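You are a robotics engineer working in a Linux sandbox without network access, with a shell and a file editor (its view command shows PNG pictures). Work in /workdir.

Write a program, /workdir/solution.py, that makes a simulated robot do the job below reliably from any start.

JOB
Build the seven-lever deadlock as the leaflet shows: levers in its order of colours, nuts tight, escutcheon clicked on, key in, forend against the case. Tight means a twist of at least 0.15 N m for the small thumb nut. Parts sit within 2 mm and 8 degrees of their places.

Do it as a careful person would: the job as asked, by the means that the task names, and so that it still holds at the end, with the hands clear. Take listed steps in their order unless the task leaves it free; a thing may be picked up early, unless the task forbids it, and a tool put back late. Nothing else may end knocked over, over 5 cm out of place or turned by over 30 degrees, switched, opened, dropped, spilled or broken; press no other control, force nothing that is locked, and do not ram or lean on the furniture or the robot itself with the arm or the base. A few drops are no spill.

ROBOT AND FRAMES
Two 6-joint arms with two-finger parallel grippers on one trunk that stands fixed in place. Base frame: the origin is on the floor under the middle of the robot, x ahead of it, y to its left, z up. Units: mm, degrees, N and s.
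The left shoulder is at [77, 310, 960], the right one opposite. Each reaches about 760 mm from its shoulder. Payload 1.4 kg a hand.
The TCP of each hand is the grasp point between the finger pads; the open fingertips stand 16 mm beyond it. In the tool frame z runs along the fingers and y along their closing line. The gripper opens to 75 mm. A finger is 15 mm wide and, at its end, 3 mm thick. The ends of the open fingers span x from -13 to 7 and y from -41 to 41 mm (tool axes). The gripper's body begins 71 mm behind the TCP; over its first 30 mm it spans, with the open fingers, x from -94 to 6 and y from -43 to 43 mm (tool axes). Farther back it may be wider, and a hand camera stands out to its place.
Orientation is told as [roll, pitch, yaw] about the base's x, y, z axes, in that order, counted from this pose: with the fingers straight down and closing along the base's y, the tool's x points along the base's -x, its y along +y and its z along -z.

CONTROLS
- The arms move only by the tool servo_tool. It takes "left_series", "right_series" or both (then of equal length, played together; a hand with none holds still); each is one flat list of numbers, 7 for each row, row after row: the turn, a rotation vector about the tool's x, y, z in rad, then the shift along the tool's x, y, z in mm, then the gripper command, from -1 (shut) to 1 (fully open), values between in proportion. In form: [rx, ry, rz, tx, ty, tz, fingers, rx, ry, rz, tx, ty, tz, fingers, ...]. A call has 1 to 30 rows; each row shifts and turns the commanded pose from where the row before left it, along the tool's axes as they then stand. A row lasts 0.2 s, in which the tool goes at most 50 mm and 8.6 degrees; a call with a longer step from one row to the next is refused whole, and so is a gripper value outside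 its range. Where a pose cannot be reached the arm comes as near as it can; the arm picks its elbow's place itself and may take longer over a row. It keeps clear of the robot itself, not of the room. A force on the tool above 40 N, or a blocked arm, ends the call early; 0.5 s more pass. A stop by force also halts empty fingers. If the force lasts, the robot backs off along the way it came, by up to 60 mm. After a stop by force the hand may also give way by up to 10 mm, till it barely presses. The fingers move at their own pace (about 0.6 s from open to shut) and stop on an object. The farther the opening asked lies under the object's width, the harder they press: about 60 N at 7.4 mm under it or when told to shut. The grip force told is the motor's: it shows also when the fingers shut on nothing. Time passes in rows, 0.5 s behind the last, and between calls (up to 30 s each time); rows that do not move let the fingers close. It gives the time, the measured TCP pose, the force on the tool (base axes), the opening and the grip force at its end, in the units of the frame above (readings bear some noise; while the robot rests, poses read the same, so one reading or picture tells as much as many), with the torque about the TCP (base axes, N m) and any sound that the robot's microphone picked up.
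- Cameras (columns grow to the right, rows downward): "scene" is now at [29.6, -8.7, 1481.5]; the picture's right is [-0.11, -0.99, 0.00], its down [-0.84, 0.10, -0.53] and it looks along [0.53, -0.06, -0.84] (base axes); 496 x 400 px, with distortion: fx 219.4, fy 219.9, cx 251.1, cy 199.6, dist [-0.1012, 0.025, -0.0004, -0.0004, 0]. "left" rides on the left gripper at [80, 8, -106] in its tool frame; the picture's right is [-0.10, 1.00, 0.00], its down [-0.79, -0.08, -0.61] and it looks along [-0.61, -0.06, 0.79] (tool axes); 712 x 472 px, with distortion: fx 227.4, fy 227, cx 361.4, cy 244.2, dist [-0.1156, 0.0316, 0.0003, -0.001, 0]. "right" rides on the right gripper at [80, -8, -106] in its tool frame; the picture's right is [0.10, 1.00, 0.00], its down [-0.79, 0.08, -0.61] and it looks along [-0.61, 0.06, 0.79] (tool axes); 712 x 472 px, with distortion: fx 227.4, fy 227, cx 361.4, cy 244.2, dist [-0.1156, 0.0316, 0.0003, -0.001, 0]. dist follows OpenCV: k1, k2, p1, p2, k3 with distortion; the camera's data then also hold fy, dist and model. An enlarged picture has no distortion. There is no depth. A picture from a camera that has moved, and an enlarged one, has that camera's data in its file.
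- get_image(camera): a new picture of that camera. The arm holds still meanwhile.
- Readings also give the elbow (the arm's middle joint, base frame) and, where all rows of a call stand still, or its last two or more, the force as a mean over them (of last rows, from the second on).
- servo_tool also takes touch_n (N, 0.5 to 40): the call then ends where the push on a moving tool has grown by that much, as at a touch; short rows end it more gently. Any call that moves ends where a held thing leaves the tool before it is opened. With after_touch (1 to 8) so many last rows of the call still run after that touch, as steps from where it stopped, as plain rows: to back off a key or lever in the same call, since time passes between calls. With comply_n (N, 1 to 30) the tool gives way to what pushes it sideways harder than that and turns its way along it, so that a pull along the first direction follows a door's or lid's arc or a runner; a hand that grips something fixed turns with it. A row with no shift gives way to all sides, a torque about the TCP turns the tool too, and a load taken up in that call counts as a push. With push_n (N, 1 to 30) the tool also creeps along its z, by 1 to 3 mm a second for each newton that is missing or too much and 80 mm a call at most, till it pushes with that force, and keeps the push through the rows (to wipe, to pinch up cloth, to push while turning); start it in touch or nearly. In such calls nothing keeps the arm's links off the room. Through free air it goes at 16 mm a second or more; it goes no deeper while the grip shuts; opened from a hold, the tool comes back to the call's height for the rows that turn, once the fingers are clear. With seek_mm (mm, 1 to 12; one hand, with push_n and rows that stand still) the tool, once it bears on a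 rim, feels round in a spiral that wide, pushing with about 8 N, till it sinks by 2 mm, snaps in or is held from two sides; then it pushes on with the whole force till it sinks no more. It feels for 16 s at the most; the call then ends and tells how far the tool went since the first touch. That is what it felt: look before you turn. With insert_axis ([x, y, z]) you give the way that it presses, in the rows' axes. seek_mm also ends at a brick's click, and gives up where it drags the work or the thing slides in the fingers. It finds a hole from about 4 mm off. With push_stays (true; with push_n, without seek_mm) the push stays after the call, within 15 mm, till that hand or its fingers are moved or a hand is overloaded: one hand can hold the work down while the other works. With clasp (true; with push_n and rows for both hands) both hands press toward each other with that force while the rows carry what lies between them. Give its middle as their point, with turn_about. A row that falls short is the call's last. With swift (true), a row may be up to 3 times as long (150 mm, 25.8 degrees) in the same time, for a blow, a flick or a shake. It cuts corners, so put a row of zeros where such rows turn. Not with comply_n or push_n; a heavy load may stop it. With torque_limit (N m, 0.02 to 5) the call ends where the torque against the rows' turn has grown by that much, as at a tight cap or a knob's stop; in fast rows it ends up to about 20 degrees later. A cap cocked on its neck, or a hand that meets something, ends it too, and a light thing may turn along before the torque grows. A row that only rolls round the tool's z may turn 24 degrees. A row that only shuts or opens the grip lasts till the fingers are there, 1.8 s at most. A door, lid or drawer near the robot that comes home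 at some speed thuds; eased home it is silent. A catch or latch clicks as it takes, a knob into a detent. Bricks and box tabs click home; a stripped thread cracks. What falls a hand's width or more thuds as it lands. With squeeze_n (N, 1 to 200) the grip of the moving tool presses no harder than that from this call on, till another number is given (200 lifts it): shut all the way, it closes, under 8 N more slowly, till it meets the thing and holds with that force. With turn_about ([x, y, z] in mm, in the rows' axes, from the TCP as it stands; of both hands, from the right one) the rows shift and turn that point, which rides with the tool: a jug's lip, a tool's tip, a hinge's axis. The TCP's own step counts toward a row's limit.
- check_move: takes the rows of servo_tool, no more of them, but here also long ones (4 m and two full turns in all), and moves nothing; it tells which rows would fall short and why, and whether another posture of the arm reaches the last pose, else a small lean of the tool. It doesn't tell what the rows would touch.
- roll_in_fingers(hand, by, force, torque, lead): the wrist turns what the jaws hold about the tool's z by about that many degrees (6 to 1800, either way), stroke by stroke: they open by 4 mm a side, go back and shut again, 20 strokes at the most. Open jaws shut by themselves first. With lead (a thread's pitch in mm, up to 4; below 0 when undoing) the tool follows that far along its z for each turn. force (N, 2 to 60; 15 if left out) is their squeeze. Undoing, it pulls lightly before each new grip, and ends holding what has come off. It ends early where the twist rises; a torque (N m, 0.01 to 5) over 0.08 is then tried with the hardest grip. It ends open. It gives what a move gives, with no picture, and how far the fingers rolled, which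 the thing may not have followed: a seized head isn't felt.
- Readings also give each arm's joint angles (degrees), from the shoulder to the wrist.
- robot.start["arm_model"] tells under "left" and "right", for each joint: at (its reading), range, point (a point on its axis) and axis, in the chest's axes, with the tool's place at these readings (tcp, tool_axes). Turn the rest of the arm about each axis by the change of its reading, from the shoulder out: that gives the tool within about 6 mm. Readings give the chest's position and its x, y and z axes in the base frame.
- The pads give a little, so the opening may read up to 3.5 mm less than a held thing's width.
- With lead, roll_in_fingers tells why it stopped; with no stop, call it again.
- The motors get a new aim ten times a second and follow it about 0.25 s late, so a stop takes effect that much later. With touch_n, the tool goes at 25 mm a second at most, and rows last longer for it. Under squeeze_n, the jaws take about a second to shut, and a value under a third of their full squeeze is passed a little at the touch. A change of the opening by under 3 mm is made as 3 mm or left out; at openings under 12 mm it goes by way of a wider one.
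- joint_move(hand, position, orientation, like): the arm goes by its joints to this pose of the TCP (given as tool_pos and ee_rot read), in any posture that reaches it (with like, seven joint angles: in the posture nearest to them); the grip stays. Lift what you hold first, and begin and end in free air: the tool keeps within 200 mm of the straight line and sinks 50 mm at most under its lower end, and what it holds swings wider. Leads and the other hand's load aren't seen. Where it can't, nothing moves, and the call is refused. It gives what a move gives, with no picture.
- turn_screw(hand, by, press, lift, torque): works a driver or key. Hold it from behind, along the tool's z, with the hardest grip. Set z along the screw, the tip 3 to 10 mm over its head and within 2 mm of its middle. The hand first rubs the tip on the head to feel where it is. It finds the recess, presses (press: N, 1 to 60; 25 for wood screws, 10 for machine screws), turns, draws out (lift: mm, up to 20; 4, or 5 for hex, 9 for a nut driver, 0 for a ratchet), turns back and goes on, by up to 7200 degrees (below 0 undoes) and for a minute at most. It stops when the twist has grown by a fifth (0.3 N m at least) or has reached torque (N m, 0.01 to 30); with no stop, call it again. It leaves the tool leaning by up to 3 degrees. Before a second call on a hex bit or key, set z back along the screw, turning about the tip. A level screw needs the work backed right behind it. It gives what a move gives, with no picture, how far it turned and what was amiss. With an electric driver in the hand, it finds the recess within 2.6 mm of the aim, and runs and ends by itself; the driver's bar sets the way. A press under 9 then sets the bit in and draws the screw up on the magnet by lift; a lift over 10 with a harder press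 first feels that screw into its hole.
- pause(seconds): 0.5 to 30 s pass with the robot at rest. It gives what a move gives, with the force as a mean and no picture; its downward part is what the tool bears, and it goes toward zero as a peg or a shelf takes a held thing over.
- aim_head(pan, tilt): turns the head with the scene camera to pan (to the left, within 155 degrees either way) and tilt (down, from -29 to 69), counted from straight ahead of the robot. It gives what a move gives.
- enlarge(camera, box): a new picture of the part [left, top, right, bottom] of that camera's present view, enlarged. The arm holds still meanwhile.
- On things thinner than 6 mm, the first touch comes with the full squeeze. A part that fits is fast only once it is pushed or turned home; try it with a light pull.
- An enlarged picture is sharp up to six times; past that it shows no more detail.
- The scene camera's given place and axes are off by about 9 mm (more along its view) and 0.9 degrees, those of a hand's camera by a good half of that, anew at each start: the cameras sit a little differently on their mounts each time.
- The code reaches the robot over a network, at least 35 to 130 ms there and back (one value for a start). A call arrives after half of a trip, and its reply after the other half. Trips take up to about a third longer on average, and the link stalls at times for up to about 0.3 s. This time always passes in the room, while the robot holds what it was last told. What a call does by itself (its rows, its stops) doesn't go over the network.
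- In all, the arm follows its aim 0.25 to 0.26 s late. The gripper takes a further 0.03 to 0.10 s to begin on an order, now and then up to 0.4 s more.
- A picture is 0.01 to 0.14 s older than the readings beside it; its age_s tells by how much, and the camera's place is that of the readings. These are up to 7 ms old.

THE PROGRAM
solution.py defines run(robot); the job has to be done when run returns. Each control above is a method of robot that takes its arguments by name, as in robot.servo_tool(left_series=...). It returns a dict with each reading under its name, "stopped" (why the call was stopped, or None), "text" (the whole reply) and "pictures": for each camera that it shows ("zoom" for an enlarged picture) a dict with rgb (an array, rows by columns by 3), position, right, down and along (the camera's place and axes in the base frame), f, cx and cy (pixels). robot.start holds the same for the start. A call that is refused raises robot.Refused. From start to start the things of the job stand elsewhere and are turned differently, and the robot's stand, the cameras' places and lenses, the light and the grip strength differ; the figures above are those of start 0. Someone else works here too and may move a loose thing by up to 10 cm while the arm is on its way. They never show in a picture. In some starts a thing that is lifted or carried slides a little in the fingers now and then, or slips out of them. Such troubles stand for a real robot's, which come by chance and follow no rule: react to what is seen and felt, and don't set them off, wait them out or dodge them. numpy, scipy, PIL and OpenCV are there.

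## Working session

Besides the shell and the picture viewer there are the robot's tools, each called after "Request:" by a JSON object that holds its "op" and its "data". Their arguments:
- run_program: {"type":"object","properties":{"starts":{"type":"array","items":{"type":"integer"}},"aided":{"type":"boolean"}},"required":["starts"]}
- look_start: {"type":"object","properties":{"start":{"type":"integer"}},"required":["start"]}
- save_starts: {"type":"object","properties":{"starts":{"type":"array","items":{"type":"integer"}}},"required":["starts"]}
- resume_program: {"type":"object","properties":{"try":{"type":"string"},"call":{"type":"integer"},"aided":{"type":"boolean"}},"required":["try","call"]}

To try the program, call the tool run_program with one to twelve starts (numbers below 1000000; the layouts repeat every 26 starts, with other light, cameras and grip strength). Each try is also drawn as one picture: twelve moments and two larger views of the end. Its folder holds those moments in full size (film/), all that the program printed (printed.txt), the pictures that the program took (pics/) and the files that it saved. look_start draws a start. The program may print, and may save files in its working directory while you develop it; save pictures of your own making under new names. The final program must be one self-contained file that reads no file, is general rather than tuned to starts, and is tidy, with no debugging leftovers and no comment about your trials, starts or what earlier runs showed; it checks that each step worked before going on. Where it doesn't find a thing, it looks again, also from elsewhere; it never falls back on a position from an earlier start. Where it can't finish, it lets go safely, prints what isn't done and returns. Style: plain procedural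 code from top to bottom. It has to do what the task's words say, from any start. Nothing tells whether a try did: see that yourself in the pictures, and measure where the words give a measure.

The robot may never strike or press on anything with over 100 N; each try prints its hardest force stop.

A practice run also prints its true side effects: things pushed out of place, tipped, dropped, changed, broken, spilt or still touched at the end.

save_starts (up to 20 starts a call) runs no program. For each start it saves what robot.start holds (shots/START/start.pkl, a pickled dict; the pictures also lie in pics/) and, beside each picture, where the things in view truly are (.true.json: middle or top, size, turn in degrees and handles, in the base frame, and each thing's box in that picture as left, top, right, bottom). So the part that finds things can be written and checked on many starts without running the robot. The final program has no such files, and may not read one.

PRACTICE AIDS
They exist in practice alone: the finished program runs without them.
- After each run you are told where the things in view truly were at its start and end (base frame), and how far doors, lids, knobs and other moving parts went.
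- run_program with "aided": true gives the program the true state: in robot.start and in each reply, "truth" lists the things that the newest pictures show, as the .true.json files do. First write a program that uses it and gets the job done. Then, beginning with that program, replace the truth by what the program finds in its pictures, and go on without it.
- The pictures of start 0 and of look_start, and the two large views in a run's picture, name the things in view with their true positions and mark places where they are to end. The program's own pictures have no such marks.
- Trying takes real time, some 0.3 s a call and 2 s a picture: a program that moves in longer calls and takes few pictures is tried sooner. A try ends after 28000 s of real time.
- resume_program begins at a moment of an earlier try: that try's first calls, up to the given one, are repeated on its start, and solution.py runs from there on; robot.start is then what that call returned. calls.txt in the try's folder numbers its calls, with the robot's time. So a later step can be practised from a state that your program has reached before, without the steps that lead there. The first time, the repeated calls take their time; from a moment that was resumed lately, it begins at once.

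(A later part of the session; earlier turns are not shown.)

```bash
cd /workdir/dev; cat grasp.py job.py
```

```text
from look import *

# ---------------------------------------------------------------- choosing a grip and picking up
# For each kind: where the fingers go (x, y, height of their tips), the axis that they close along, the width there, and a cost.
GRIPS = {
    "guide": [(0, 0, 12, "x", 16, 0), (0, 0, 12, "y", 18, 0)],
    "slide": [(-5.5, 0, 11, "x", 4.9, 0), (-5.5, 0, 11, "y", 4.9, 2), (47, 0, 3, "y", 25.6, 1)],
    "lever": [(0, -2.5, -2, "x", 62, 0), (-8, 0, -2, "y", 24, 2), (23, 0, -2, "y", 24, 4), (-11, 0, 0.4, "y", 24, 3)],
    "cover": [(0, 0, -1.5, "y", 58, 0), (-15, 0, -1.5, "y", 58, 1), (15, 0, -1.5, "y", 58, 1)],
    "nut": [(0, 0, 3, "round", 20.5, 0)],
    "escutcheon": [(0, 0, 6.5, "x", 21.6, 0), (0, 0, 6.5, "y", 26.6, 1)],
    "key": [(0, 0, 52, "x", 3.7, 0)],
    "forend": [(0, y, 24, "x", 4, abs(y) / 20) for y in (-36, -28, -20, 34)],
}
# For a part that lies turned over: the point that the pads close on, the axis that they close along, and the width there.
X_AXIS, Y_AXIS, Z_AXIS = np.eye(3)
SITES = {
    "guide": [((0, 0, 11), X_AXIS, 16), ((0, 0, 11), Y_AXIS, 18)],
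    "slide": [((-5.5, 0, 17), X_AXIS, 4.9), ((36, 0, 6.6), Z_AXIS, 13.3), ((36, 0, -2), Y_AXIS, 25.6), ((-45, 0, -1), Y_AXIS, 20),
              *[((34, 0.9 * sign, 5.5), (0, 0.788 * sign, 0.616), 28.4) for sign in (-1, 1)]],
    "lever": [((23, 0, 1.3), Y_AXIS, 24), ((-11, 0, 1.3), Y_AXIS, 24), ((0, -2.5, 1.3), X_AXIS, 62),
              *[((x, y, 1.3), Z_AXIS, LEVER) for x in (0, -16, 22) for y in (-13, 13)]],
    "cover": [((x, 0, 2), Y_AXIS, 58) for x in (-25, 0, 25)],
    "nut": [((0, 0, 7), X_AXIS, 20.5), ((0, 0, 7), Y_AXIS, 20.5)],
    "escutcheon": [((0, 0, 8), X_AXIS, 21.6), ((0, 0, 8), Y_AXIS, 26.6)],
    "key": [((0, 0, 29), Y_AXIS, 5.5), ((0, 0, 59), Y_AXIS, 25.6), ((0, 0, 57), X_AXIS, 3.7)],
    "forend": [((0, -23.75, 13.75), Y_AXIS, 40.5), ((0, 33.75, 13.75), Y_AXIS, 20.5), ((0, -10, 17), Z_AXIS, 34)],
}
TOPPLES = {"slide": (38, 0, 6.6), "nut": (0, 0, 7), "escutcheon": (0, 0, 8), "key": (0, 0, 59)}    # where a part on its side is pushed over
CLOSING = {"x": (90, -90), "y": (0, 180), "round": range(0, 360, 20)}
TIP_CORNERS = np.array([(-12.9, 0, 7), (-5.6, 0, 15.2), (-3, 0, 16), (5, 0, 16), (6.2, 0, 15.2)])
DROP = {"lever": 9.0, "cover": 4.0, "slide": 3.0, "nut": 8.0, "key": 23.0}    # how far above its seat a part may be let go
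TIPPING = {"lever": 78, "cover": 78, "key": 70, "slide": 23, "forend": 2}    # from how many degrees off a rest a part still falls into it, if not 12
SHORT = {"forend": 7.0}    # how far short of its seat a part is let go, to be pushed home
LEANS = (0, -10, -17, -24, -31, -38, -45, -52, 12, 24, 31, 38)
GRIP_REACH = 650.0    # how far from under a shoulder a part on the top can be gripped
SQUEEZE = 40.0
HOVER = 35.0
BACK_OFF = 18.0


def grip_pose(yaw, lean, x, y, tip, roll=0.0):
    """The tool's pose that has the pads on the upright line through x, y and the lowest fingertips at the height tip."""
    G = tool_pose((0, 0, 0), yaw, lean) @ flat(yaw=roll) @ flat(-0.4, 0, -10)
    return shifted(G, (x, y, tip - apply(G, TIP_CORNERS)[:, 2].min()))


def lean_cost(lean):
    return 0.04 * abs(lean) + 0.01 * max(abs(lean) - 20, 0) ** 2


def sites_of(thing, rest):
    """Where a part that lies in that rest can be held, as in GRIPS."""
    if rest[2, 2] == 1:
        return GRIPS[thing.kind]
    return [(*apply(rest, point) - (0, 0, 7.5), "xy"[int(abs(rest[1, :3] @ axis) > 0.5)], width, min(2 * k, 10))
            for k, (point, axis, width) in enumerate(SITES[thing.kind]) if abs(rest[2, :3] @ axis) < 0.1 and apply(rest, point)[2] > 0]


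def grips_of(thing, rest, z, fine=False):
    """The ways to hold a part that lies in that rest at height z, each with the tool's pose in its frame; a skew grip only serves to carry it."""
    upright, grips = rest[2, 2] == 1, []
    twists = (0, -12, 12, -22, 22, -32, 32) if fine and (not upright or thing.kind in ("guide", "slide", "escutcheon")) else (0,)
    leans = (*range(-58, 33, 3), 34, 35, 36, 37, 38) if fine else LEANS if upright else (0, -20, 20, -35, -45, -51, 32)
    own = None if upright else maps_of([placed(thing.shape, TOP @ rest)])
    for x, y, tip, axis, width, cost in sites_of(thing, rest):
        tips = {max(tip, TABLE + 0.4 - z)} if z < TABLE + 0.1 or not thing.perched else {max(tip, -2), max(tip, 0.6)}
        for low, yaw, lean in product(tips, CLOSING[axis], leans):
            if upright or hand_room(own, TOP @ grip_pose(yaw, lean, x, y, low), width + 1.5, "tight") > 0:
                grips += [SimpleNamespace(pose=inv(rest) @ grip_pose(yaw + twist, lean, x, y, low), width=width, skew=abs(twist),
                                          cost=cost + 2 * (low > min(tips)) + lean_cost(lean) * (1 if upright else 0.3) + 0.2 * abs(twist),
                                          grounded=0 < low < 0.5, seats=(upright or thing.kind == "key") and not twist) for twist in twists]
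    return grips


def camera_rise(T):
    """How much higher than the fingers at T the hand's camera is."""
    return T[2, :3] @ (80, 0, -106)


def hover_over(T):
    """The pose above T from which the hand's camera looks well down on what lies there."""
    return shifted(T, (0, 0, max(HOVER, 95 - camera_rise(T))))


def dip_of(T, spare):
    """How much lower the lower finger of a tilted hand is for being open by spare; it slides up as it shuts."""
    return abs(T[2, 1]) * (spare / 2 + 3)


def openings(grip, T, maps):
    """The openings with which the fingers have room round a part, each with a cost."""
    for spare, cost in ((18, 0), (12, 1), (9, 3), (26, 1)):
        opening, around = min(grip.width + spare, 75), maps[int(abs(T[2, 1]) > 0.3)]
        if min(hand_room(around, T, opening, "near") + dip_of(T, spare), hand_room(maps[1], T, grip.width, "tight") + dip_of(T, 0)) > 0.2:
            yield cost + dip_of(T, spare), opening


def pick_cost(side, grip, P, maps):
    """What speaks against taking a thing at P with that grip, and the opening for it."""
    T = P @ grip.pose
    cost = reach_cost(side, (T, hover_over(T)))
    for more, opening in openings(grip, T, maps) if cost < np.inf else ():
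        if trunk_cost(side, T, opening) < np.inf:
            return cost + more + trunk_cost(side, T, opening), opening
    return np.inf, 0


def way_in(thing):
    """The direction from a part's seat to where it comes free."""
    return thing.seat[:3, 0 if thing.kind == "forend" else 2]


def release_height(maps, T, width):
    """How far above its seat a part has to be let go for the fingers to have room."""
    return max(-min(hand_room(maps, T, width + spare, "tight") for spare in (0, 3)), 0)


def seat_cost(side, grip, thing, maps):
    """What speaks against seating a thing with that grip, and the seat, turned as is best where it is round."""
    best = (np.inf, thing.seat)
    for yaw in () if not grip.seats else CLOSING["round"] if thing.kind == "nut" else (0,):
        seat = thing.seat @ flat(yaw=yaw)
        T, entry = (shifted(seat @ grip.pose, way_in(thing) * d) for d in (SHORT.get(thing.kind, 0), thing.clear + 4))
        cost = reach_cost(side, (T, entry, shifted(entry, (0, 0, 15)))) + max(-camera_rise(T), 0)
        if cost < best[0] and camera_rise(T) > (-45 if thing.kind == "key" else -9):
            drop = release_height(maps, T, grip.width)
            tight = max(-hand_room(maps, T, grip.width + 3, "near") - drop, 0)
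            if drop < DROP.get(thing.kind, 0.5):
                best = min(best, (cost + 0.8 * drop + 0.1 * min(tight, 20), seat), key=lambda option: option[0])
    return best


def free_spots(thing, top):
    """Places among the kit's things where the bare top has room for a part and a hand, those near the lock and the part first."""
    size = np.linalg.norm(np.ptp(corners(thing.shape, np.eye(4)), axis=0)) / 2
    room = bare_room(top)
    spots = [np.array(p) for p in product(range(240, 620, 30), range(-420, 421, 30)) if cv2.pointPolygonTest(S.ground, p, True) > size / 2]
    spots = [p for p in spots if map_at(room, p[None]) > size + 16]
    spots = sorted(spots, key=lambda p: np.linalg.norm(p - (370, thing.seat[1, 3])) + 0.5 * np.linalg.norm(p - thing.pose[:2, 3]))
    return [flat(*spot, TABLE, yaw) for spot in spots[:12] + spots[12::4] for yaw in range(0, 360, 15)]


def lay_pose(thing, held, width, rest):
    """The pose on a level top, with the hand clear of it, from which a part that is held so settles into that rest; None where there is none."""
    own, axis = thing.shape["quads"].reshape(-1, 3), np.cross((rest @ held)[:3, 2], (0, 0, -1))
    tips = both_sides(TIP_CORNERS, width + 7)
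    falls = thing.kind in ("key", "lever") and not is_squat(thing, rest)
    for angle in () if falls else range(TIPPING.get(thing.kind, 12) + 1):
        P = pose(R=rot(angle * axis / (np.linalg.norm(axis) + 1e-6))) @ rest
        points = apply(P, own)
        P = shifted(P, -np.r_[points[:, :2].min(0) / 2 + points[:, :2].max(0) / 2, points[:, 2].min()])
        if bulk(P @ held, width + 12)[:, 2].min() > 0 and apply(P @ held, tips)[:, 2].min() > (-3.5 if abs((P @ held)[2, 1]) < 0.3 else 0):
            return P
    return None


def lay_cost(side, T, opening, maps):
    """What speaks against laying the held thing down with the hand at T."""
    cost = reach_cost(side, (T, shifted(T @ flat(z=-BACK_OFF), (0, 0, 30))))
    if cost < np.inf and hand_room(maps, shifted(T, (0, 0, 4)), opening, "near") > 0:
        return cost + trunk_cost(side, T @ flat(z=-BACK_OFF), opening)
    return np.inf


def onward_grips(thing, rest, maps):
    """Each hand's best grips on a part that lies in that rest on the top, by which it can be seated or turned nearer to upright."""
    alone = (maps_of([placed(thing.shape, TOP @ rest)]), maps_of([ROBOT]))
    grips = [grip for grip in grips_of(thing, rest, TABLE) if any(openings(grip, TOP @ rest @ grip.pose, alone))]
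    better = [R for R in RESTS[thing.kind] if R[2, 2] > rest[2, 2] + 0.1]
    turns = [[15 * (2 - R[2, 2]) for R in better if lay_pose(thing, grip.pose, grip.width, R) is not None] for grip in grips]
    options = []
    for side in SIGN:
        costs = [(grip.cost + min([seat_cost(side, grip, thing, maps)[0], *turn]), side, grip) for grip, turn in zip(grips, turns)]
        options += [option for option in sorted(costs, key=lambda option: option[0])[:6] if option[0] < np.inf]
    return options


def plan_by_spot(thing, picks, maps):
    """The best of the picks with a pose on the top from which another grip takes the part further; None where there is none."""
    spots, options, now = free_spots(thing, maps[1]["tight"]), [], rest_of(thing)
    for rest in RESTS[thing.kind]:
        gain = rest[2, 2] - now[2, 2]
        lays = [(plan, lay_pose(thing, plan.grip.pose, plan.grip.width, rest)) for plan in picks if gain > -0.1]
        lays = [(plan, P) for plan, P in lays if P is not None][:16]
        onward = onward_grips(thing, rest, maps[1]) if lays else []
        for L in spots if onward else ():
            after = min([cost + pick_cost(side, grip, L @ rest, maps)[0] for cost, side, grip in onward] + [35 if gain > 0.1 else np.inf])
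            for plan, P in lays if after < np.inf else ():
                cost = after - 40 * gain + plan.here + lay_cost(plan.side, L @ P @ plan.grip.pose, plan.opening, maps[1])
                if cost < np.inf:
                    options.append((cost, L @ P, plan))
                    break
    if not options:
        return None
    _, spot, plan = min(options, key=lambda option: option[0])
    plan.spot = spot
    return plan


def plan_for(thing, fine=False):
    """The best grip that takes the thing to its seat, or else to a spot on its way there; None where there is none."""
    wide, rest, picks = 5 if fine else 10, rest_of(thing), []
    maps = [height_maps(without, wide) for without in (None, thing)]
    for side in SIGN:
        for grip in grips_of(thing, rest, (thing.pose @ inv(rest))[2, 3], fine):
            cost, opening = pick_cost(side, grip, thing.pose, maps)
            if cost < np.inf:
                cost += grip.cost + 4 * sum(side == other and gap(grip.pose, G)[1] < 20 for other, G in thing.missed)
                there, seat = seat_cost(side, grip, thing, maps[1])
                picks.append(SimpleNamespace(side=side, grip=grip, opening=opening, seat=seat, spot=None, here=cost, there=there, wide=wide))
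    best = min(picks, key=lambda plan: plan.here + plan.there + (plan.side != S.working), default=None)
    if best and best.there == np.inf:
        best = plan_by_spot(thing, sorted(picks, key=lambda plan: plan.here), maps)
    return best if best or fine else plan_for(thing, True)


def way_out(side, thing):
    """The sideways shift after which the held thing can rise without catching on something taller."""
    maps = height_maps()
    own = apply(thing.pose, surface(thing.shape["quads"], 2.0))
    own[:, 2] = own[:, 2].max()
    if headroom(maps["near"], own) < 0:
        ring = [np.array([np.cos(a), np.sin(a), 0]) for a in np.arange(12) * np.pi / 6]
        for shift in (length * way for length in range(4, 30, 4) for way in ring):
            free = all(headroom(maps["near"], own + shift + 3 * way) > 0 for way in ring[::3])
            if free and hand_room(maps, shifted(hand(side), shift + (0, 0, 3)), S.width, "near") > 0:
                return shift
    return np.zeros(3)


def pick(thing, plan):
    """Takes the thing as planned; False where it is not where the plan has it, or was not caught."""
    side, grip, expected = plan.side, plan.grip, thing.pose
    S.arms[side].opening = plan.opening
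    travel(side, hover_over(thing.pose @ grip.pose))
    if not locate(side, thing):
        find_again(thing)
        return False
    mm, degrees = gap(expected, thing.pose)
    maps = [height_maps(without, plan.wide) for without in (None, thing)]
    if mm > 6 or degrees > 8 or pick_cost(side, grip, thing.pose, maps)[1] < plan.opening:
        if mm < 6 and degrees < 8:
            thing.missed.append((side, grip.pose))
        return False
    T = thing.pose @ grip.pose
    dip = dip_of(T, plan.opening - grip.width)
    caught = move(side, shifted(T, (0, 0, 14 + dip)), within=2.0) and move(side, shifted(T, (0, 0, dip)), 3, within=1.3)
    if caught:
        if dip > 0.3:
            glide(side, line(side, hand(side), shifted(T, (0, 0, -1)), 2), free=False)
        elif grip.grounded:
            glide(side, line(side, T, shifted(T, (0, 0, -5)), 2), free=False)
            place_hand(side, shifted(hand(side), (0, 0, apply(T, TIP_CORNERS)[:, 2].min() - 0.4 - apply(hand(side), TIP_CORNERS)[:, 2].min())))
        note("at grip", inv(T) @ hand(side))
        S.in_hand = inv(hand(side)) @ T @ inv(grip.pose)
        S.width = set_jaws(side, 0, SQUEEZE)
        note("gripped", S.width, grip.width)
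        caught = max(grip.width - 4, 0.8) < S.width < grip.width + 3 + 0.3 * grip.skew
    if not caught:
        thing.missed.append((side, grip.pose))
        set_jaws(side, plan.opening)
        move(side, hover_over(T))
        if len(thing.missed) % 2 == 0:
            find_again(thing)
        return False
    S.in_hand = shifted(S.in_hand, (0, (inv(grip.pose) - S.in_hand)[1, 3], 0))
    if thing.stand is not None:
        S.stands.append(placed(thing.stand, thing.pose))
    S.held, thing.home, thing.stand = thing, thing.pose, None
    aside = way_out(side, thing)
    if aside.any():
        note("way out", aside)
        glide(side, line(side, shifted(hand(side), (0, 0, 3)), shifted(hand(side), aside + (0, 0, 3)), 2), free=False)
    move(side, shifted(hand(side), (0, 0, 30 if thing.kind == "key" else 16)), 4)
    if grip.seats and thing.kind not in ON_EDGE:
        find_in_hand([look(side, corners(thing.shape, held_pose(), 10))])
    return True


def let_go(side, maps, most_rise=0.0, back_off=0.0):
    """Takes the load off, rises till the fingers have room, opens them as far as there is room, and lifts the hand clear."""
    start, width = hand(side), S.width + 1.0
    glide(side, [joints(side)] * 2, free=False)
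    wanted, rise = min(-finger_room(maps["tight"], start, width + 3), most_rise), 0.0
    for _ in range(4):
        short = wanted - (hand(side) - start)[2, 3]
        if wanted > 0.3 and short > 0.3:
            rise += short
            glide(side, line(side, hand(side), shifted(start, (0, 0, min(rise, wanted + 4))), 1), free=False)
    T, thing = hand(side), S.held
    thing.pose, S.held = T @ S.in_hand, None
    spare = max(s for s in (3, 5, 8, 12) if s == 3 or min(finger_room(maps["tight"], T, width + d + 1) for d in (s / 2, s)) > -0.3)
    note("let go", wanted, (T - start)[2, 3], spare)
    set_jaws(side, width - 0.4 + spare)
    if back_off and tilt_of(T) < 160:
        T = T @ flat(z=-back_off)
        move(side, T, 2)
    move(side, shifted(T, (0, 0, 30)), 4)


def set_down(side, spot=None):
    """Puts the held thing on the bare top, in the given pose or wherever there is room."""
    thing, maps = S.held, height_maps()
    if spot is None:
        lays = [P for P in (lay_pose(thing, inv(S.in_hand), S.width, rest) for rest in RESTS[thing.kind]) if P is not None]
        spots = [L @ lays[0] for L in free_spots(thing, maps["tight"])] if lays else []
        spot = min(spots, key=lambda P: lay_cost(side, P @ inv(S.in_hand), S.width + 12, maps), default=thing.home)
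    T = spot @ inv(S.in_hand)
    T = shifted(T, (0, 0, max(TABLE - apply(T, TIP_CORNERS)[:, 2].min(), 0)))
    travel(side, shifted(T, (0, 0, 15)))
    move(side, shifted(T, (0, 0, 8)), 2, within=1.5)
    for start, end in ((8, 1), (1, -3), (-3, -7), (-7, -11), (-11, -15)):
        glide(side, line(side, shifted(T, (0, 0, start)), shifted(T, (0, 0, end)), 2), free=False)
        if (hand(side) - T)[2, 3] > end + 3.5:
            break
    note("set down", thing, inv(T) @ hand(side))
    place_hand(side, shifted(hand(side), (0, 0, (T - hand(side))[2, 3])))
    let_go(side, maps, back_off=BACK_OFF)
    if tilt_of(thing.pose @ inv(rest_of(thing))) > 25 or not is_squat(thing, rest_of(thing)):
        find_again(thing)
    else:
        put_level(thing)


def sweeps(thing, top):
    """Ways for the fingertips that draw a far part nearer, tip one off its side, or drag it toward free room: a cost, the start and the shift."""
    own, normal = apply(thing.pose, surface(thing.shape["quads"], 2.0)), thing.pose[:3, 0 if thing.kind == "key" else 2]
    middle, room = apply(thing.pose, TOPPLES[thing.kind]) if thing.kind in TOPPLES else own.mean(0), bare_room(top)
    level = normal * (1, 1, 0) / (np.linalg.norm(normal[:2]) + 1e-9)
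    out = (middle - (80, np.copysign(300, middle[1]), 0)) * (1, 1, 0) / GRIP_REACH
    if np.linalg.norm(out) > 1:
        behind = middle + out * (((own - middle) @ out).max() + 4)
        ways = [(np.r_[behind[:2], max(own[:, 2].max() - 8, TABLE + 1)], rot((0, 0, yaw)) @ out * -75) for yaw in (0, -20, 20)]
    elif thing.kind in TOPPLES and abs(normal[2]) < 0.85:
        middle[2] = own[:, 2].max() - 17
        ways = [(middle - 27 * way, 48 * way + (0, 0, 20)) for way in (-level, level)[:1 + (thing.kind == "key")]]
    else:
        spot = max(own, key=lambda p: p[2] - 0.7 * np.linalg.norm((p - middle)[:2]))
        ways = [(spot - (0, 0, 4), length * flat(yaw=yaw)[:3, 0]) for length in (20, 35) for yaw in range(0, 360, 30)]
    ways = [way for way in ways if min(headroom(top, own + s * way[1]) for s in (0.3, 0.6, 1)) > min(headroom(top, own), 0) - 1.5]
    ways = [way for way in ways if cv2.pointPolygonTest(S.ground, (middle + way[1])[:2], True) > -20 or way[1] @ (TOP[:3, 3] - middle) > 0]
    return [(0.05 * abs(middle[0] + shift[0] - 400) - map_at(room, own + shift).clip(0, 20).mean(), start, shift) for start, shift in ways]


def nudge(thing):
    """Shifts a part that no grip fits with the shut fingers, where they have room for that."""
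    maps, options = height_maps(thing), []
    slants = ((0, 0), (-20, 0), (-40, 0), (36, 0), *product((-58, -64, 58), (-90, 90)))
    for (cost, start, shift), side, yaw, (lean, roll) in product(sweeps(thing, maps["tight"]), SIGN, range(-120, 121, 20), slants):
        T = grip_pose(yaw, lean, *start, roll)
        poses = [shifted(T, s * shift + (0, 0, 4)) for s in (0, 0.3, 0.6, 1)]
        cost += reach_cost(side, (hover_over(T), T, poses[-1])) + max(trunk_cost(side, P, 30) for P in poses) + lean_cost(lean)
        if cost < np.inf and min(hand_room(maps, P, 0, "near") for P in poses) > 0:
            options.append((cost + abs(T[:3, 0] @ shift) / 15, side, T, shift))
    if options:
        _, side, T, shift = min(options, key=lambda option: option[0])
        note("nudge", thing, side, T, shift)
        S.arms[side].opening, expected = 20.0 if abs(T[2, 1]) > 0.5 else 30.0, middle_of(thing)
        travel(side, hover_over(T))
        if locate(side, thing):
            T = shifted(T, middle_of(thing) - expected)
            set_jaws(side, 0)
            move(side, shifted(T, (0, 0, 12)), 4, within=1.5)
            glide(side, line(side, hand(side), T, 2) + line(side, T, shifted(T, shift), 2.5), free=False)
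            glide(side, [joints(side)] * 2, free=False)
            move(side, shifted(hand(side), (0, 0, 30)), 4)
            thing.pose = shifted(thing.pose, shift * (0.7, 0.7, 0))
from fit import *

# ---------------------------------------------------------------- the job


def begin(robot):
    S.robot, S.now = robot, dict(robot.start)
    S.things, S.stands, S.clicks = [], [], 0
    S.held = S.in_hand = S.working = S.watching = None
    pictures = robot.start["pictures"]
    S.lenses = {name: {"f": p["f"], "cx": p["cx"], "cy": p["cy"], "dist": p["dist"], "size": np.array(p["rgb"].shape[1::-1], float)}
                for name, p in pictures.items()}
    S.arms = {side: SimpleNamespace(offset=np.zeros(6), usual=np.zeros(6), sag=np.zeros(6), way=np.zeros(6), opening=75.0, lost=False,
                                    mount=inv(read_pose(S.now, side)) @ camera_pose(pictures[side])) for side in SIGN}
    for side in SIGN:
        anchor(side)
    for side in sorted(SIGN, key=lambda side: -S.now[side + "_tool_pos"][1] * SIGN[side]):
        S.working = side
        park()


def prepare():
    """Reads the leaflet, finds all things and learns the errors of the arms and cameras."""
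    for pan, tilt in ((0, 56), (0, 48), (12, 52), (-12, 52)):
        command("aim_head", pan=pan, tilt=tilt)
        S.head, S.things = camera_pose(command("get_image", camera="scene")["pictures"]["scene"]), []
        S.colours = read_leaflet()
        view = survey()
        if S.colours and of_kind("case"):
            break
    else:
        raise Stuck("the leaflet or the case is nowhere to be seen")
    for side, sign in SIGN.items():
        places = [(110, -60 * sign, 0), (50, -160 * sign, 30)]
        while not find_fingers(side):
            if not places:
                raise Stuck(f"the {side} hand's camera does not show the fingers")
            travel(side, shifted(PARK[side], places.pop()), 35)
    calibrate()
    find_missing()
    S.ground = cv2.convexHull(np.float32(np.concatenate([corners(looks(t), t.pose)[:, :2] for t in S.things])))
    for lever in of_kind("lever"):
        lever.colour = lever_colour({**view, "pose": S.head}, lever)


def build_order():
    """The parts in the leaflet's order, each with its seat in the lock's frame and how far from the seat it comes free."""
    levers = of_kind("lever")
    order = linear_sum_assignment(colour_gaps(S.colours, [lever.colour for lever in levers]))[1]
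    steps = [(of_kind("guide")[0], flat(*POCKET, FLOOR), 3.0), (of_kind("slide")[0], flat(13.5, PIVOT[1], FLOOR), PIVOT_TOP - FLOOR)]
    for k, i in enumerate(order):
        z = FLOOR + TAIL + k * LEVER
        steps.append((levers[i], flat(PIVOT[0] + 23, PIVOT[1], z), PIVOT_TOP - z))
    steps.append((of_kind("cover")[0], flat(z=RIM), STUD_TOP - RIM))
    steps += [(nut, flat(*stud, RIM + COVER), STUD_TOP - RIM - COVER) for nut, stud in zip(of_kind("nut"), STUDS)]
    steps.append((of_kind("escutcheon")[0], flat(POCKET[0], POCKET[1] + 0.3, RIM + COVER - 4), 4.1))
    steps.append((of_kind("key")[0], flat(POCKET[0], POCKET[1] + 3.45, FLOOR), RIM + COVER + 8 - FLOOR))
    steps.append((of_kind("forend")[0], flat(52, 0, 18.1), 17.0))
    for thing, seat, clear in steps:
        thing.seat, thing.clear = of_kind("case")[0].pose @ seat, clear
    return [thing for thing, _, _ in steps]


def give_up(why, undone):
    """Tells what is not done, lays down what is held and takes the hands away."""
    print(f"Stopped: {why}. Not done: {undone}.")
    try:
        if S.held:
            set_down(S.working)
        park()
    except Exception as more:
        print(f"The hands could not be taken clear: {more}.")


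def run(robot):
    to_do = None
    try:
        begin(robot)
        prepare()
        to_do = build_order()
        note("ORDER", to_do)
        while to_do:
            install(to_do[0])
            if to_do[0].kind == "nut":
                note("SAVE", "nut")
                tighten(to_do[0])
            note("SAVE", to_do[0].kind)
            to_do.pop(0)
        park()
        print("The deadlock is built.")
    except Exception as why:
        note("TRACE")
        give_up(why, "the whole job" if to_do is None else ", ".join(thing.kind for thing in to_do) or "taking the hands clear")
```

```bash
cd /workdir/dev; cat plan.py parts.py; cat dropstub.py stub.py res.sh
```

```text
from act import *

# ---------------------------------------------------------------- room for the hands
CELL = 0.5
MAP_LOW, MAP_SIZE = np.array([0.0, -750.0]), np.array([2000, 3000])
PARK = {"left": tool_pose((250, 410, 980)), "right": tool_pose((250, -470, 980))}


def surface(quads, step):
    """Points spread over faces."""
    points = []
    for a, b, c, d in quads:
        n, m = (int(max(np.linalg.norm(p), np.linalg.norm(q)) / step) + 2 for p, q in ((b - a, c - d), (d - a, c - b)))
        u, v = (g.reshape(-1, 1) for g in np.meshgrid(np.linspace(0, 1, n), np.linspace(0, 1, m)))
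        points.append((a + u * (b - a)) * (1 - v) + (d + u * (c - d)) * v)
    return np.unique(np.concatenate(points).round(1), axis=0)


FINGER_POINTS = surface(SHAPES["finger"]["quads"], 2.0)
FINGER_POINTS[:, 0] -= np.clip(-3 - FINGER_POINTS[:, 0] / 2, 0, 2)
ROOT_POINTS = surface(block(-96, 6, 1.5, 23, -71, -56)["quads"], 12.0)
HAND_CAMERA = placed(block(-11, 11, -32, 32, -23, 0), pose((80, 0, -106), rot((0, -37.5, 0))))
BODY = join(block(-94, 6, -43, 43, -101, -71), block(-94, 6, -50, 50, -250, -101), block(6, 85, -32, 32, -135, -118), HAND_CAMERA)
BODY_POINTS = surface(BODY["quads"], 12.0)


def of_kind(*kinds):
    return [thing for thing in S.things if thing.kind in kinds]


def looks(thing):
    """The thing with its stand as a camera sees it: the cover hides nothing."""
    shape = {**thing.shape, "quads": thing.shape["quads"][:0]} if thing.kind == "cover" else thing.shape
    return shape if thing.stand is None else join(shape, thing.stand)


def rest_of(thing):
    """The rest that is nearest to how a part lies."""
    return max(RESTS[thing.kind], key=lambda rest: rest[2, :3] @ thing.pose[2, :3])


def is_squat(thing, rest):
    """Whether a part lies steadily in that rest, rather than standing on a narrow side."""
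    size = np.ptp(apply(rest, thing.shape["quads"]), axis=(0, 1))
    return size[2] < 1.5 * size[:2].min()


def middle_of(thing, T=None):
    return corners(thing.shape, thing.pose if T is None else T).mean(0)


def maps_of(shapes, wide=10):
    """The heights of shapes over the top, in tenths of a mm: as they are, widened by 2.5 mm, and widened by wide."""
    quads = np.concatenate([shape["quads"] for shape in shapes])
    quads = quads[np.cross(quads[:, 2] - quads[:, 0], quads[:, 3] - quads[:, 1])[:, 2] > 1e-3]
    for _ in range(8):
        steep = np.abs(quads[:, [0, 3], 2] - quads[:, [1, 2], 2]).max(1) > 1.5
        a, b, c, d = quads[steep].transpose(1, 0, 2)
        halves = [np.stack([a, (a + b) / 2, (c + d) / 2, d], 1), np.stack([(a + b) / 2, b, c, (c + d) / 2], 1)]
        quads = np.roll(np.concatenate([quads[~steep], *halves]), 1, 1)
    top = np.zeros(MAP_SIZE[::-1], np.uint16)
    for quad in quads[np.argsort(quads[..., 2].max(1))]:
        cv2.fillConvexPoly(top, np.int32((quad[:, :2] - MAP_LOW) / CELL * 8), max(10 * (quad[:, 2].max() - TABLE), 0), shift=3)
    disc = cv2.getStructuringElement(cv2.MORPH_ELLIPSE, (11, 11))
    return {"tight": top, "near": cv2.dilate(top, disc), "wide": cv2.dilate(top, np.ones((int(2 * wide / CELL) + 1,) * 2, np.uint8))}


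def height_maps(without=None, wide=10):
    """The heights of all that stands on the top."""
    shapes = [ROBOT, *S.stands, *[placed(WALL, t.pose) for t in of_kind("case")]]
    shapes += [placed(t.stand, t.pose) for t in S.things if t.stand is not None]
    shapes += [placed(t.shape, t.pose) for t in S.things if t is not without and t is not S.held]
    return maps_of(shapes + [placed(GUIDE_ROOM, t.pose) for t in of_kind("guide") if t.built], wide)


def bare_room(top):
    """A map of how far the top is bare all round."""
    return cv2.distanceTransform(np.uint8(top == 0), cv2.DIST_L2, 3) * CELL


def map_at(grid, points):
    i = np.clip(np.round((points[:, :2] - MAP_LOW) / CELL).astype(int), 0, MAP_SIZE - 1)
    return grid[i[:, 1], i[:, 0]]


def heights_at(top, points):
    return TABLE + map_at(top, points) / 10


def headroom(top, points):
    """How far the points could be lowered before one of them meets something."""
    return (points[:, 2] - heights_at(top, points)).min()


def hover(top, points):
    """How far a part's points are above what they lie on, but for a few that may lie against or under something higher."""
    over = points[:, 2] - heights_at(top, points)
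    sunk = over < -11
    return over[~sunk].min() if sunk.mean() < 0.12 else over.min()


def both_sides(points, opening):
    """Points of one finger, for both fingers at that opening."""
    points = points + (0, opening / 2, 0)
    return np.concatenate([points, points * (1, -1, 1)])


def bulk(T, opening):
    """Points on the hand behind its fingers, with a margin below them."""
    return apply(T, np.concatenate([BODY_POINTS, both_sides(ROOT_POINTS, opening)])) - (0, 0, 4)


def finger_room(top, T, opening):
    return headroom(top, apply(T, both_sides(FINGER_POINTS, opening)))


def hand_room(maps, T, opening, margin):
    """How far the hand could be lowered from T before it meets something."""
    return min(finger_room(maps[margin], T, opening), headroom(maps["wide"], bulk(T, opening)))


def reach_cost(side, poses):
    """What speaks against the arm's posture at these poses: joints near their ends, and a straight elbow."""
    q = np.array([inverse(side, T) for T in poses])
    room = min(joint_room(q), joint_room(q - S.arms[side].usual))
    return np.inf if room < 4 else 0.4 * max(13 - room, 0) + 0.1 * max(54 - q[:, 2].min(), 0)


def trunk_cost(side, T, opening):
    """What speaks against the hand being at T, where the robot, going by its own readings, keeps it off the trunk."""
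    own = forward(side, inverse(side, T) - S.arms[side].usual)
    outer = [(x, y * (opening / 2 + 23), -48) for x in (-66, 6.5) for y in (-1, 1)] + [(x, y, -71) for x in (-100, 6) for y in (-52, 52)]
    room = apply(own, outer)[:, 0].min() - TRUNK_X
    return np.inf if room < 5 else 0.2 * max(20 - room, 0)


def way_over(side, start, T, margin):
    """Joint angles from start to T that clear everything on the top by the margin; a held part is kept as low as that allows."""
    maps, opening = height_maps(), max(S.arms[side].opening, S.now[side + "_opening"])
    laden = S.held is not None and side == S.working
    load = apply(S.in_hand, surface(S.held.shape["quads"], 8.0)) if laden else np.zeros((1, 3))
    for height in TABLE + np.arange(20, 320, 15):
        A, B = (shifted(P, (0, 0, max(height - P[2, 3], 0))) for P in (start, T))
        a, b = (np.clip(inverse(side, P, Q_LOW[2] + 4), Q_LOW + 4, Q_HIGH - 4) for P in (A, B))
        mm, degrees = gap(A, B)
        shares = np.r_[0, eased(2 * int(max(mm / (18 if laden else 24), degrees / 4.5, abs(b - a).max() / 5)) + 4)]
        poses = np.array([forward(side, a + s * (b - a)) for s in shares])
        room = np.array([min(hand_room(maps, P, opening, "wide"), headroom(maps["wide"], apply(P, load))) - margin for P in poses])
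        if room.min() > 0:
            break
    if laden:
        room[[0, -1]] = np.minimum(room[[0, -1]], ((A - start)[2, 3], (B - T)[2, 3]))
        apart = np.linalg.norm(poses[:, None, :2, 3] - poses[:, :2, 3], axis=2)
        poses[:, 2, 3] -= (room.clip(0) + 0.8 * (apart - 15).clip(0)).min(1)
    up, down = (line(side, P, Q, 14) if gap(P, Q)[0] > 1 else [] for P, Q in ((start, poses[0]), (poses[-1], T)))
    return up + [inverse(side, P) for P in poses[2::2]] + down


def go_over(side, T, margin):
    """Takes the hand, and what it holds, over everything to T."""
    arm = S.arms[side]
    arm.offset = arm.usual
    for _ in range(3):
        if arm.lost:
            arm.lost = False
            glide(side, line(side, hand(side), shifted(hand(side), (0, 0, 15)), 8))
            anchor(side)
        if glide(side, way_over(side, hand(side), T, margin)):
            return
    raise Stuck(f"the {side} arm is stopped on its way")


def travel(side, T, margin=12.0):
    """Takes a hand to T to work there; the other one makes room first."""
    for other in {S.watching, S.working if S.working != side else None} - {None}:
        go_over(other, PARK[other], 25)
    S.working, S.watching = side, None
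    go_over(side, T, margin)


def park():
    if S.working:
        travel(S.working, PARK[S.working], 25)
    S.working = None
from shape import *

# ---------------------------------------------------------------- the kit
# Each part's frame lies under its middle, with the axes that it has in the lock.
# The lock's frame lies on the table under the case: x runs toward the bolt, y toward the levers.
TABLE = 740.0
FLOOR, RIM, LEVER, TAIL, COVER = 25.0, 48.0, 2.62, 3.5, 4.0
PIVOT, POCKET, STUDS = (-32.0, 10.0), (-4.0, -15.0), ((-39.0, -17.0), (36.0, -16.0))
PIVOT_TOP, STUD_TOP = 51.4, 63.1
KEYHOLE = keyhole(3.4, 6.55, 3.3, -7.2)
SHEET = rect(-210, 210, 0, 297)
PANEL_X, PANEL_Y, PANEL_W, PANEL_H = -200.7, 8.6, 66.9, 86.0
BELLIES = ((1.2, 6.5), (2.1, 7.5), (2.9, 9.0), (3.6, 10.3), (4.3, 11.0))


def upright(shape):
    """Stands a shape that was drawn lying down on edge: its x, y and z become y, z and x."""
    return placed(shape, pose(R=[[0, 0, 1], [1, 0, 0], [0, 1, 0]]))


def case_shape():
    x, y = POCKET
    wall = [(-50, -29), (-47.24, -29), (-47.24, 26.24), (47.24, 26.24), (47.24, 23.57), (50, 23.57), (50, 29), (-50, 29)]
    return join(cushion(-65.9, 43.4, -51.27, 51.27, -0.5, 7.6, 2.15),
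                *[solid(circle(-56.24, side * 41.12, 12, 6, -7.5), 7, 11.36) for side in (-1, 1)],
                block(-41.87, 31.84, -38.6, -29.35, 7, 28.9), block(-41.87, 31.84, 29.35, 38.6, 7, 28.9),
                block(-46, 37.5, -28.1, 28.1, 7, 21.8), block(-50, 50, -29, 29, 21.8, FLOOR),
                solid(wall, FLOOR, 47.6), block(-47.24, 47.24, -29, -26.24, FLOOR, 33.5), block(47.24, 50, -29, -3.4, FLOOR, 47.6),
                solid(rect(x - 10, x + 10, y - 11.1, y + 11.1), FLOOR, FLOOR + 3, [rect(x - 8.55, x + 8.55, y - 9.5, y + 9.5)]),
                pin(*PIVOT, 6, FLOOR, PIVOT_TOP, 4.16, 1.92), upright(pin(-16.8, 35.5, 4, 50, 59, 2.4, 1.6)),
                *[solid(circle(*stud, 9.07), FLOOR, RIM) for stud in STUDS], *[pin(*stud, 5, RIM, STUD_TOP, 3, 1.2) for stud in STUDS])


def lever_shape(cut):
    depth, half = BELLIES[cut]
    belly = [(5 + half * t, -12 + depth * (1 - t * t)) for t in np.linspace(-1, 1, 7)]
    edge = [(-31, 5.8), (-31, -5.8), (-25, -9), (-14, -12), *belly, (30, -12), (31, -10.5), (31, 9), (27, 12), (-14, 12), (-25, 9)]
    low, high = 0.95 * (cut - 2) - 2, 0.95 * (cut - 2) + 2
    gate = [(3.8, -4), (9.6, -4), (9.6, low), (14, low), (14, -4), (19.8, -4), (19.8, 4), (14, 4), (14, high), (9.6, high), (9.6, 4), (3.8, 4)]
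    return solid(edge, 0, LEVER, [circle(-23, 0, 6.5), gate])


def slide_shape():
    tail = [(-53.5, -10), (-22.6, -10), (-22.6, -6), (-12.3, -6), (-12.3, -10), (22.75, -10), (22.75, 10), (-53.5, 10)]
    stump = [(z, rect(-5.5 - r, -5.5 + r, -r, r)) for z, r in ((TAIL, 2.43), (20.8, 2.43), (22.4, 1.45))]
    return join(solid(tail, 0, TAIL, [rect(-49, -35.45, -3.5, 3.5)]), loft(stump), block(22.75, 53.5, -12.85, 12.85, 0, 13.3))


def cover_shape():
    x, y = POCKET
    holes = [circle(*PIVOT, 6.6), rect(x - 7.4, x + 7.4, y - 9.85, y + 9.85), *[circle(*stud, 5.8) for stud in STUDS]]
    return solid(rect(-50, 50, -29, 29, 2), 0, COVER, holes)


def key_shape():
    bow = circle(0, 0, 2, 32) * (12.8, 10.9) + (0, 58.8)
    return join(solid(circle(0, 0, 5.5), 0, 48), block(-1.2, 1.2, -9.4, -2.5, 0.8, 17), solid(circle(0, 0, 7.9), 36.7, 39.2),
                upright(solid(bow, -1.85, 1.85, [circle(0, 62.6, 7.6)])))


def forend_shape():
    holes = [rect(-3.5, 23.5, 6, 21.5), circle(-17, 17, 6.2), circle(-37, 17, 4.8), circle(37, 17, 4.8)]
    return upright(solid(rect(-44, 44, 0, 34, 3), -2, 2, holes))


def leaflet_shape():
    """The leaflet's sheet, in its own plane, with the lines between its panels."""
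    xs, ys = PANEL_X + PANEL_W * np.arange(7), PANEL_Y + PANEL_H * np.arange(4)
    lines = [[(xs[0], y), (xs[-1], y)] for y in ys] + [[(x, ys[int(k in (3, 5))]), (x, ys[-1])] for k, x in enumerate(xs)]
    lines += list(zip(SHEET, np.roll(SHEET, -1, 0)))
    strips = [np.c_[rect(-210, 210, y, y + 9), np.full(4, -0.5)] for y in range(0, 297, 9)]
    return {"quads": np.array(strips), "ends": np.pad(np.array(lines), ((0, 0), (0, 0), (0, 1))),
            "sides": np.tile([(0, 0, 1.0), (0, 0, -1.0)], (len(lines), 1, 1))}


def finger_shape():
    levels = ((-48, -66, 6.5, 1.5, 23), (-32, -46, 6.5, 1.0, 16.2), (-10.6, -27.8, 6.5, 0.2, 7.2), (7, -12.9, 6.5, 0, 3.85),
              (15.16, -5.6, 6.16, 0, 2.5), (16, -3.05, 5, 0.64, 2.3))
    return loft([(z, rect(back, front, inner, outer)) for z, back, front, inner, outer in levels], foot=False)


def fingers(opening):
    """Both fingers in the tool's frame."""
    one = placed(SHAPES["finger"], flat(y=opening / 2))
    other = placed(one, np.diag([1.0, -1, 1, 1]))
    return {**join(one, {**other, "quads": other["quads"][:, ::-1]}), "crease": -2}


def socket(outline, height, hole):
    """A stand with a hole that a part stands in; only its outer edges are sought in pictures."""
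    hollow = join(solid(outline, -6, 0), solid(outline, 0, height, [hole]))
    return {**solid(outline, -6, height), "quads": hollow["quads"]}


def resting(kind, turn):
    """A part's pose, turned so, on a level top with its middle over the origin."""
    points = apply(pose(R=rot(turn)), SHAPES[kind]["quads"]).reshape(-1, 3)
    return pose(-np.r_[points[:, :2].min(0) / 2 + points[:, :2].max(0) / 2, points[:, 2].min()], rot(turn))


CUTS = [lever_shape(cut) for cut in range(len(BELLIES))]
SHAPES = {
    "case": case_shape(),
    "leaflet": leaflet_shape(),
    "guide": solid(rect(-8.11, 8.11, -9.12, 9.12, 2), 0, 22.5, [keyhole(3.52, 6.56, 3.3, -7)]),
    "slide": slide_shape(),
    "lever": CUTS[2],
    "cover": cover_shape(),
    "nut": join(loft([(2.75, circle(0, 0, 20.3, 48)), (11, circle(0, 0, 19.95, 48))], [circle(0, 0, 5.4)]), solid(circle(0, 0, 12), 0, 2.75)),
    "escutcheon": join(solid(rect(-10.8, 10.8, -13.3, 13.3, 6.7), 4, 12, [KEYHOLE]), solid(rect(-7, 7, -9.3, 9.3, 1.5), 0, 4, [KEYHOLE])),
    "key": key_shape(),
    "forend": forend_shape(),
    "finger": finger_shape(),
}
# The turns in which a part may come to lie when it falls, and all its rests: upright, and turned so.
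SIDES = [(90, 0, 0), (-90, 0, 0), (0, 90, 0), (0, -90, 0)]
TUMBLES = {
    "guide": SIDES,
    "slide": [*SIDES[:2], (142, 0, 0), (-142, 0, 0), (179.5, 0, -13.8)],
    "lever": [(180, 0, 0), *SIDES[:2]],
    "cover": [(180, 0, 0)],
    "nut": [SIDES[0], (180, 0, 0)],
    "escutcheon": [*SIDES, (180, 0, 0)],
    "key": [*SIDES[2:], (87, 0, 0)],
    "forend": SIDES[2:],
}
RESTS = {kind: [np.eye(4)] + [resting(kind, turn) for turn in turns] for kind, turns in TUMBLES.items()}
# What some of the parts rest on at first, in the part's frame, and how high it holds them.
STANDS = {
    "lever": (18.0, plain(join(block(-29, 29, -31, 31, -18, -8), block(-20, -14, -31, 31, -8, 0), block(14, 20, -31, 31, -8, 0)))),
    "cover": (18.0, join(block(-35, 35, -27, 27, -18, -8), block(-35, 35, -17.9, -12.1, -8, 0), block(-35, 35, 12.1, 17.9, -8, 0))),
    "key": (6.0, socket(rect(-30, 30, -31.5, 24.5), 21.7, keyhole(0, 7, 3.6, -10.5))),
    "forend": (6.0, socket(rect(-22, 22, -52, 52), 7.8, rect(-5, 5, -48, 48))),
}
# Flat outlines by which each kind is searched for on the whole top.
MARKS = {
    "case": SHAPES["case"],
    "guide": solid(rect(-8, 8, -9, 9, 2), 21.5, 22, [keyhole(3.5, 6.5, 3.3, -7)]),
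    "slide": solid(rect(-53.5, 22.75, -10, 10), 3, TAIL, [rect(-49, -35.5, -3.5, 3.5)]),
    "lever": SHAPES["lever"],
    "cover": STANDS["cover"][1],
    "nut": solid(circle(0, 0, 20), 10.5, 11, [circle(0, 0, 5.4)]),
    "escutcheon": solid(rect(-10.8, 10.8, -13.3, 13.3, 6.7), 11.5, 12, [KEYHOLE]),
    "key": block(-30, 30, -31.5, 24.5, 21.2, 21.7),
    "forend": block(-22, 22, -52, 52, 7.3, 7.8),
}
# The guide stands loose in its pocket: the fingers keep out of this room round it.
GUIDE_ROOM = block(-10, 10, -11, 11, 0, 23.3)
# The wall at the bench's left end, with a margin for the arm, in the lock's frame.
WALL = block(-900, -620, -600, 600, 0, 700)
# The trunk that carries the arms, and the head's mast.
TRUNK_X, TRUNK_Z = 166.0, 893.0
ROBOT = plain(join(block(-100, TRUNK_X, -410, 410, 800, TRUNK_Z), block(-100, 70, -50, 50, 893, 1300)))
import sys; sys.path.insert(0,'/workdir/dev')
from harness import *
drops(dict(guide=.5,slide=.5,lever=.2,cover=1,nut=.5,escutcheon=.7,key=.7,forend=.7))
F.tighten=lambda nut: None
run=guard(F.run)
import sys; sys.path.insert(0,'/workdir/dev')
from harness import *
run=guard(F.run)
#!/bin/bash
# res.sh RUN_START call [count]
d=$(ls -d /workdir/runs/*${1/_/_start}*|head -1)
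printf "import sys; sys.path.insert(0,'/workdir/dev')\nfrom harness import *\nrun=go_on('$d/cp_$2.pkl',${3:-99})\n" > /workdir/solution.py
```

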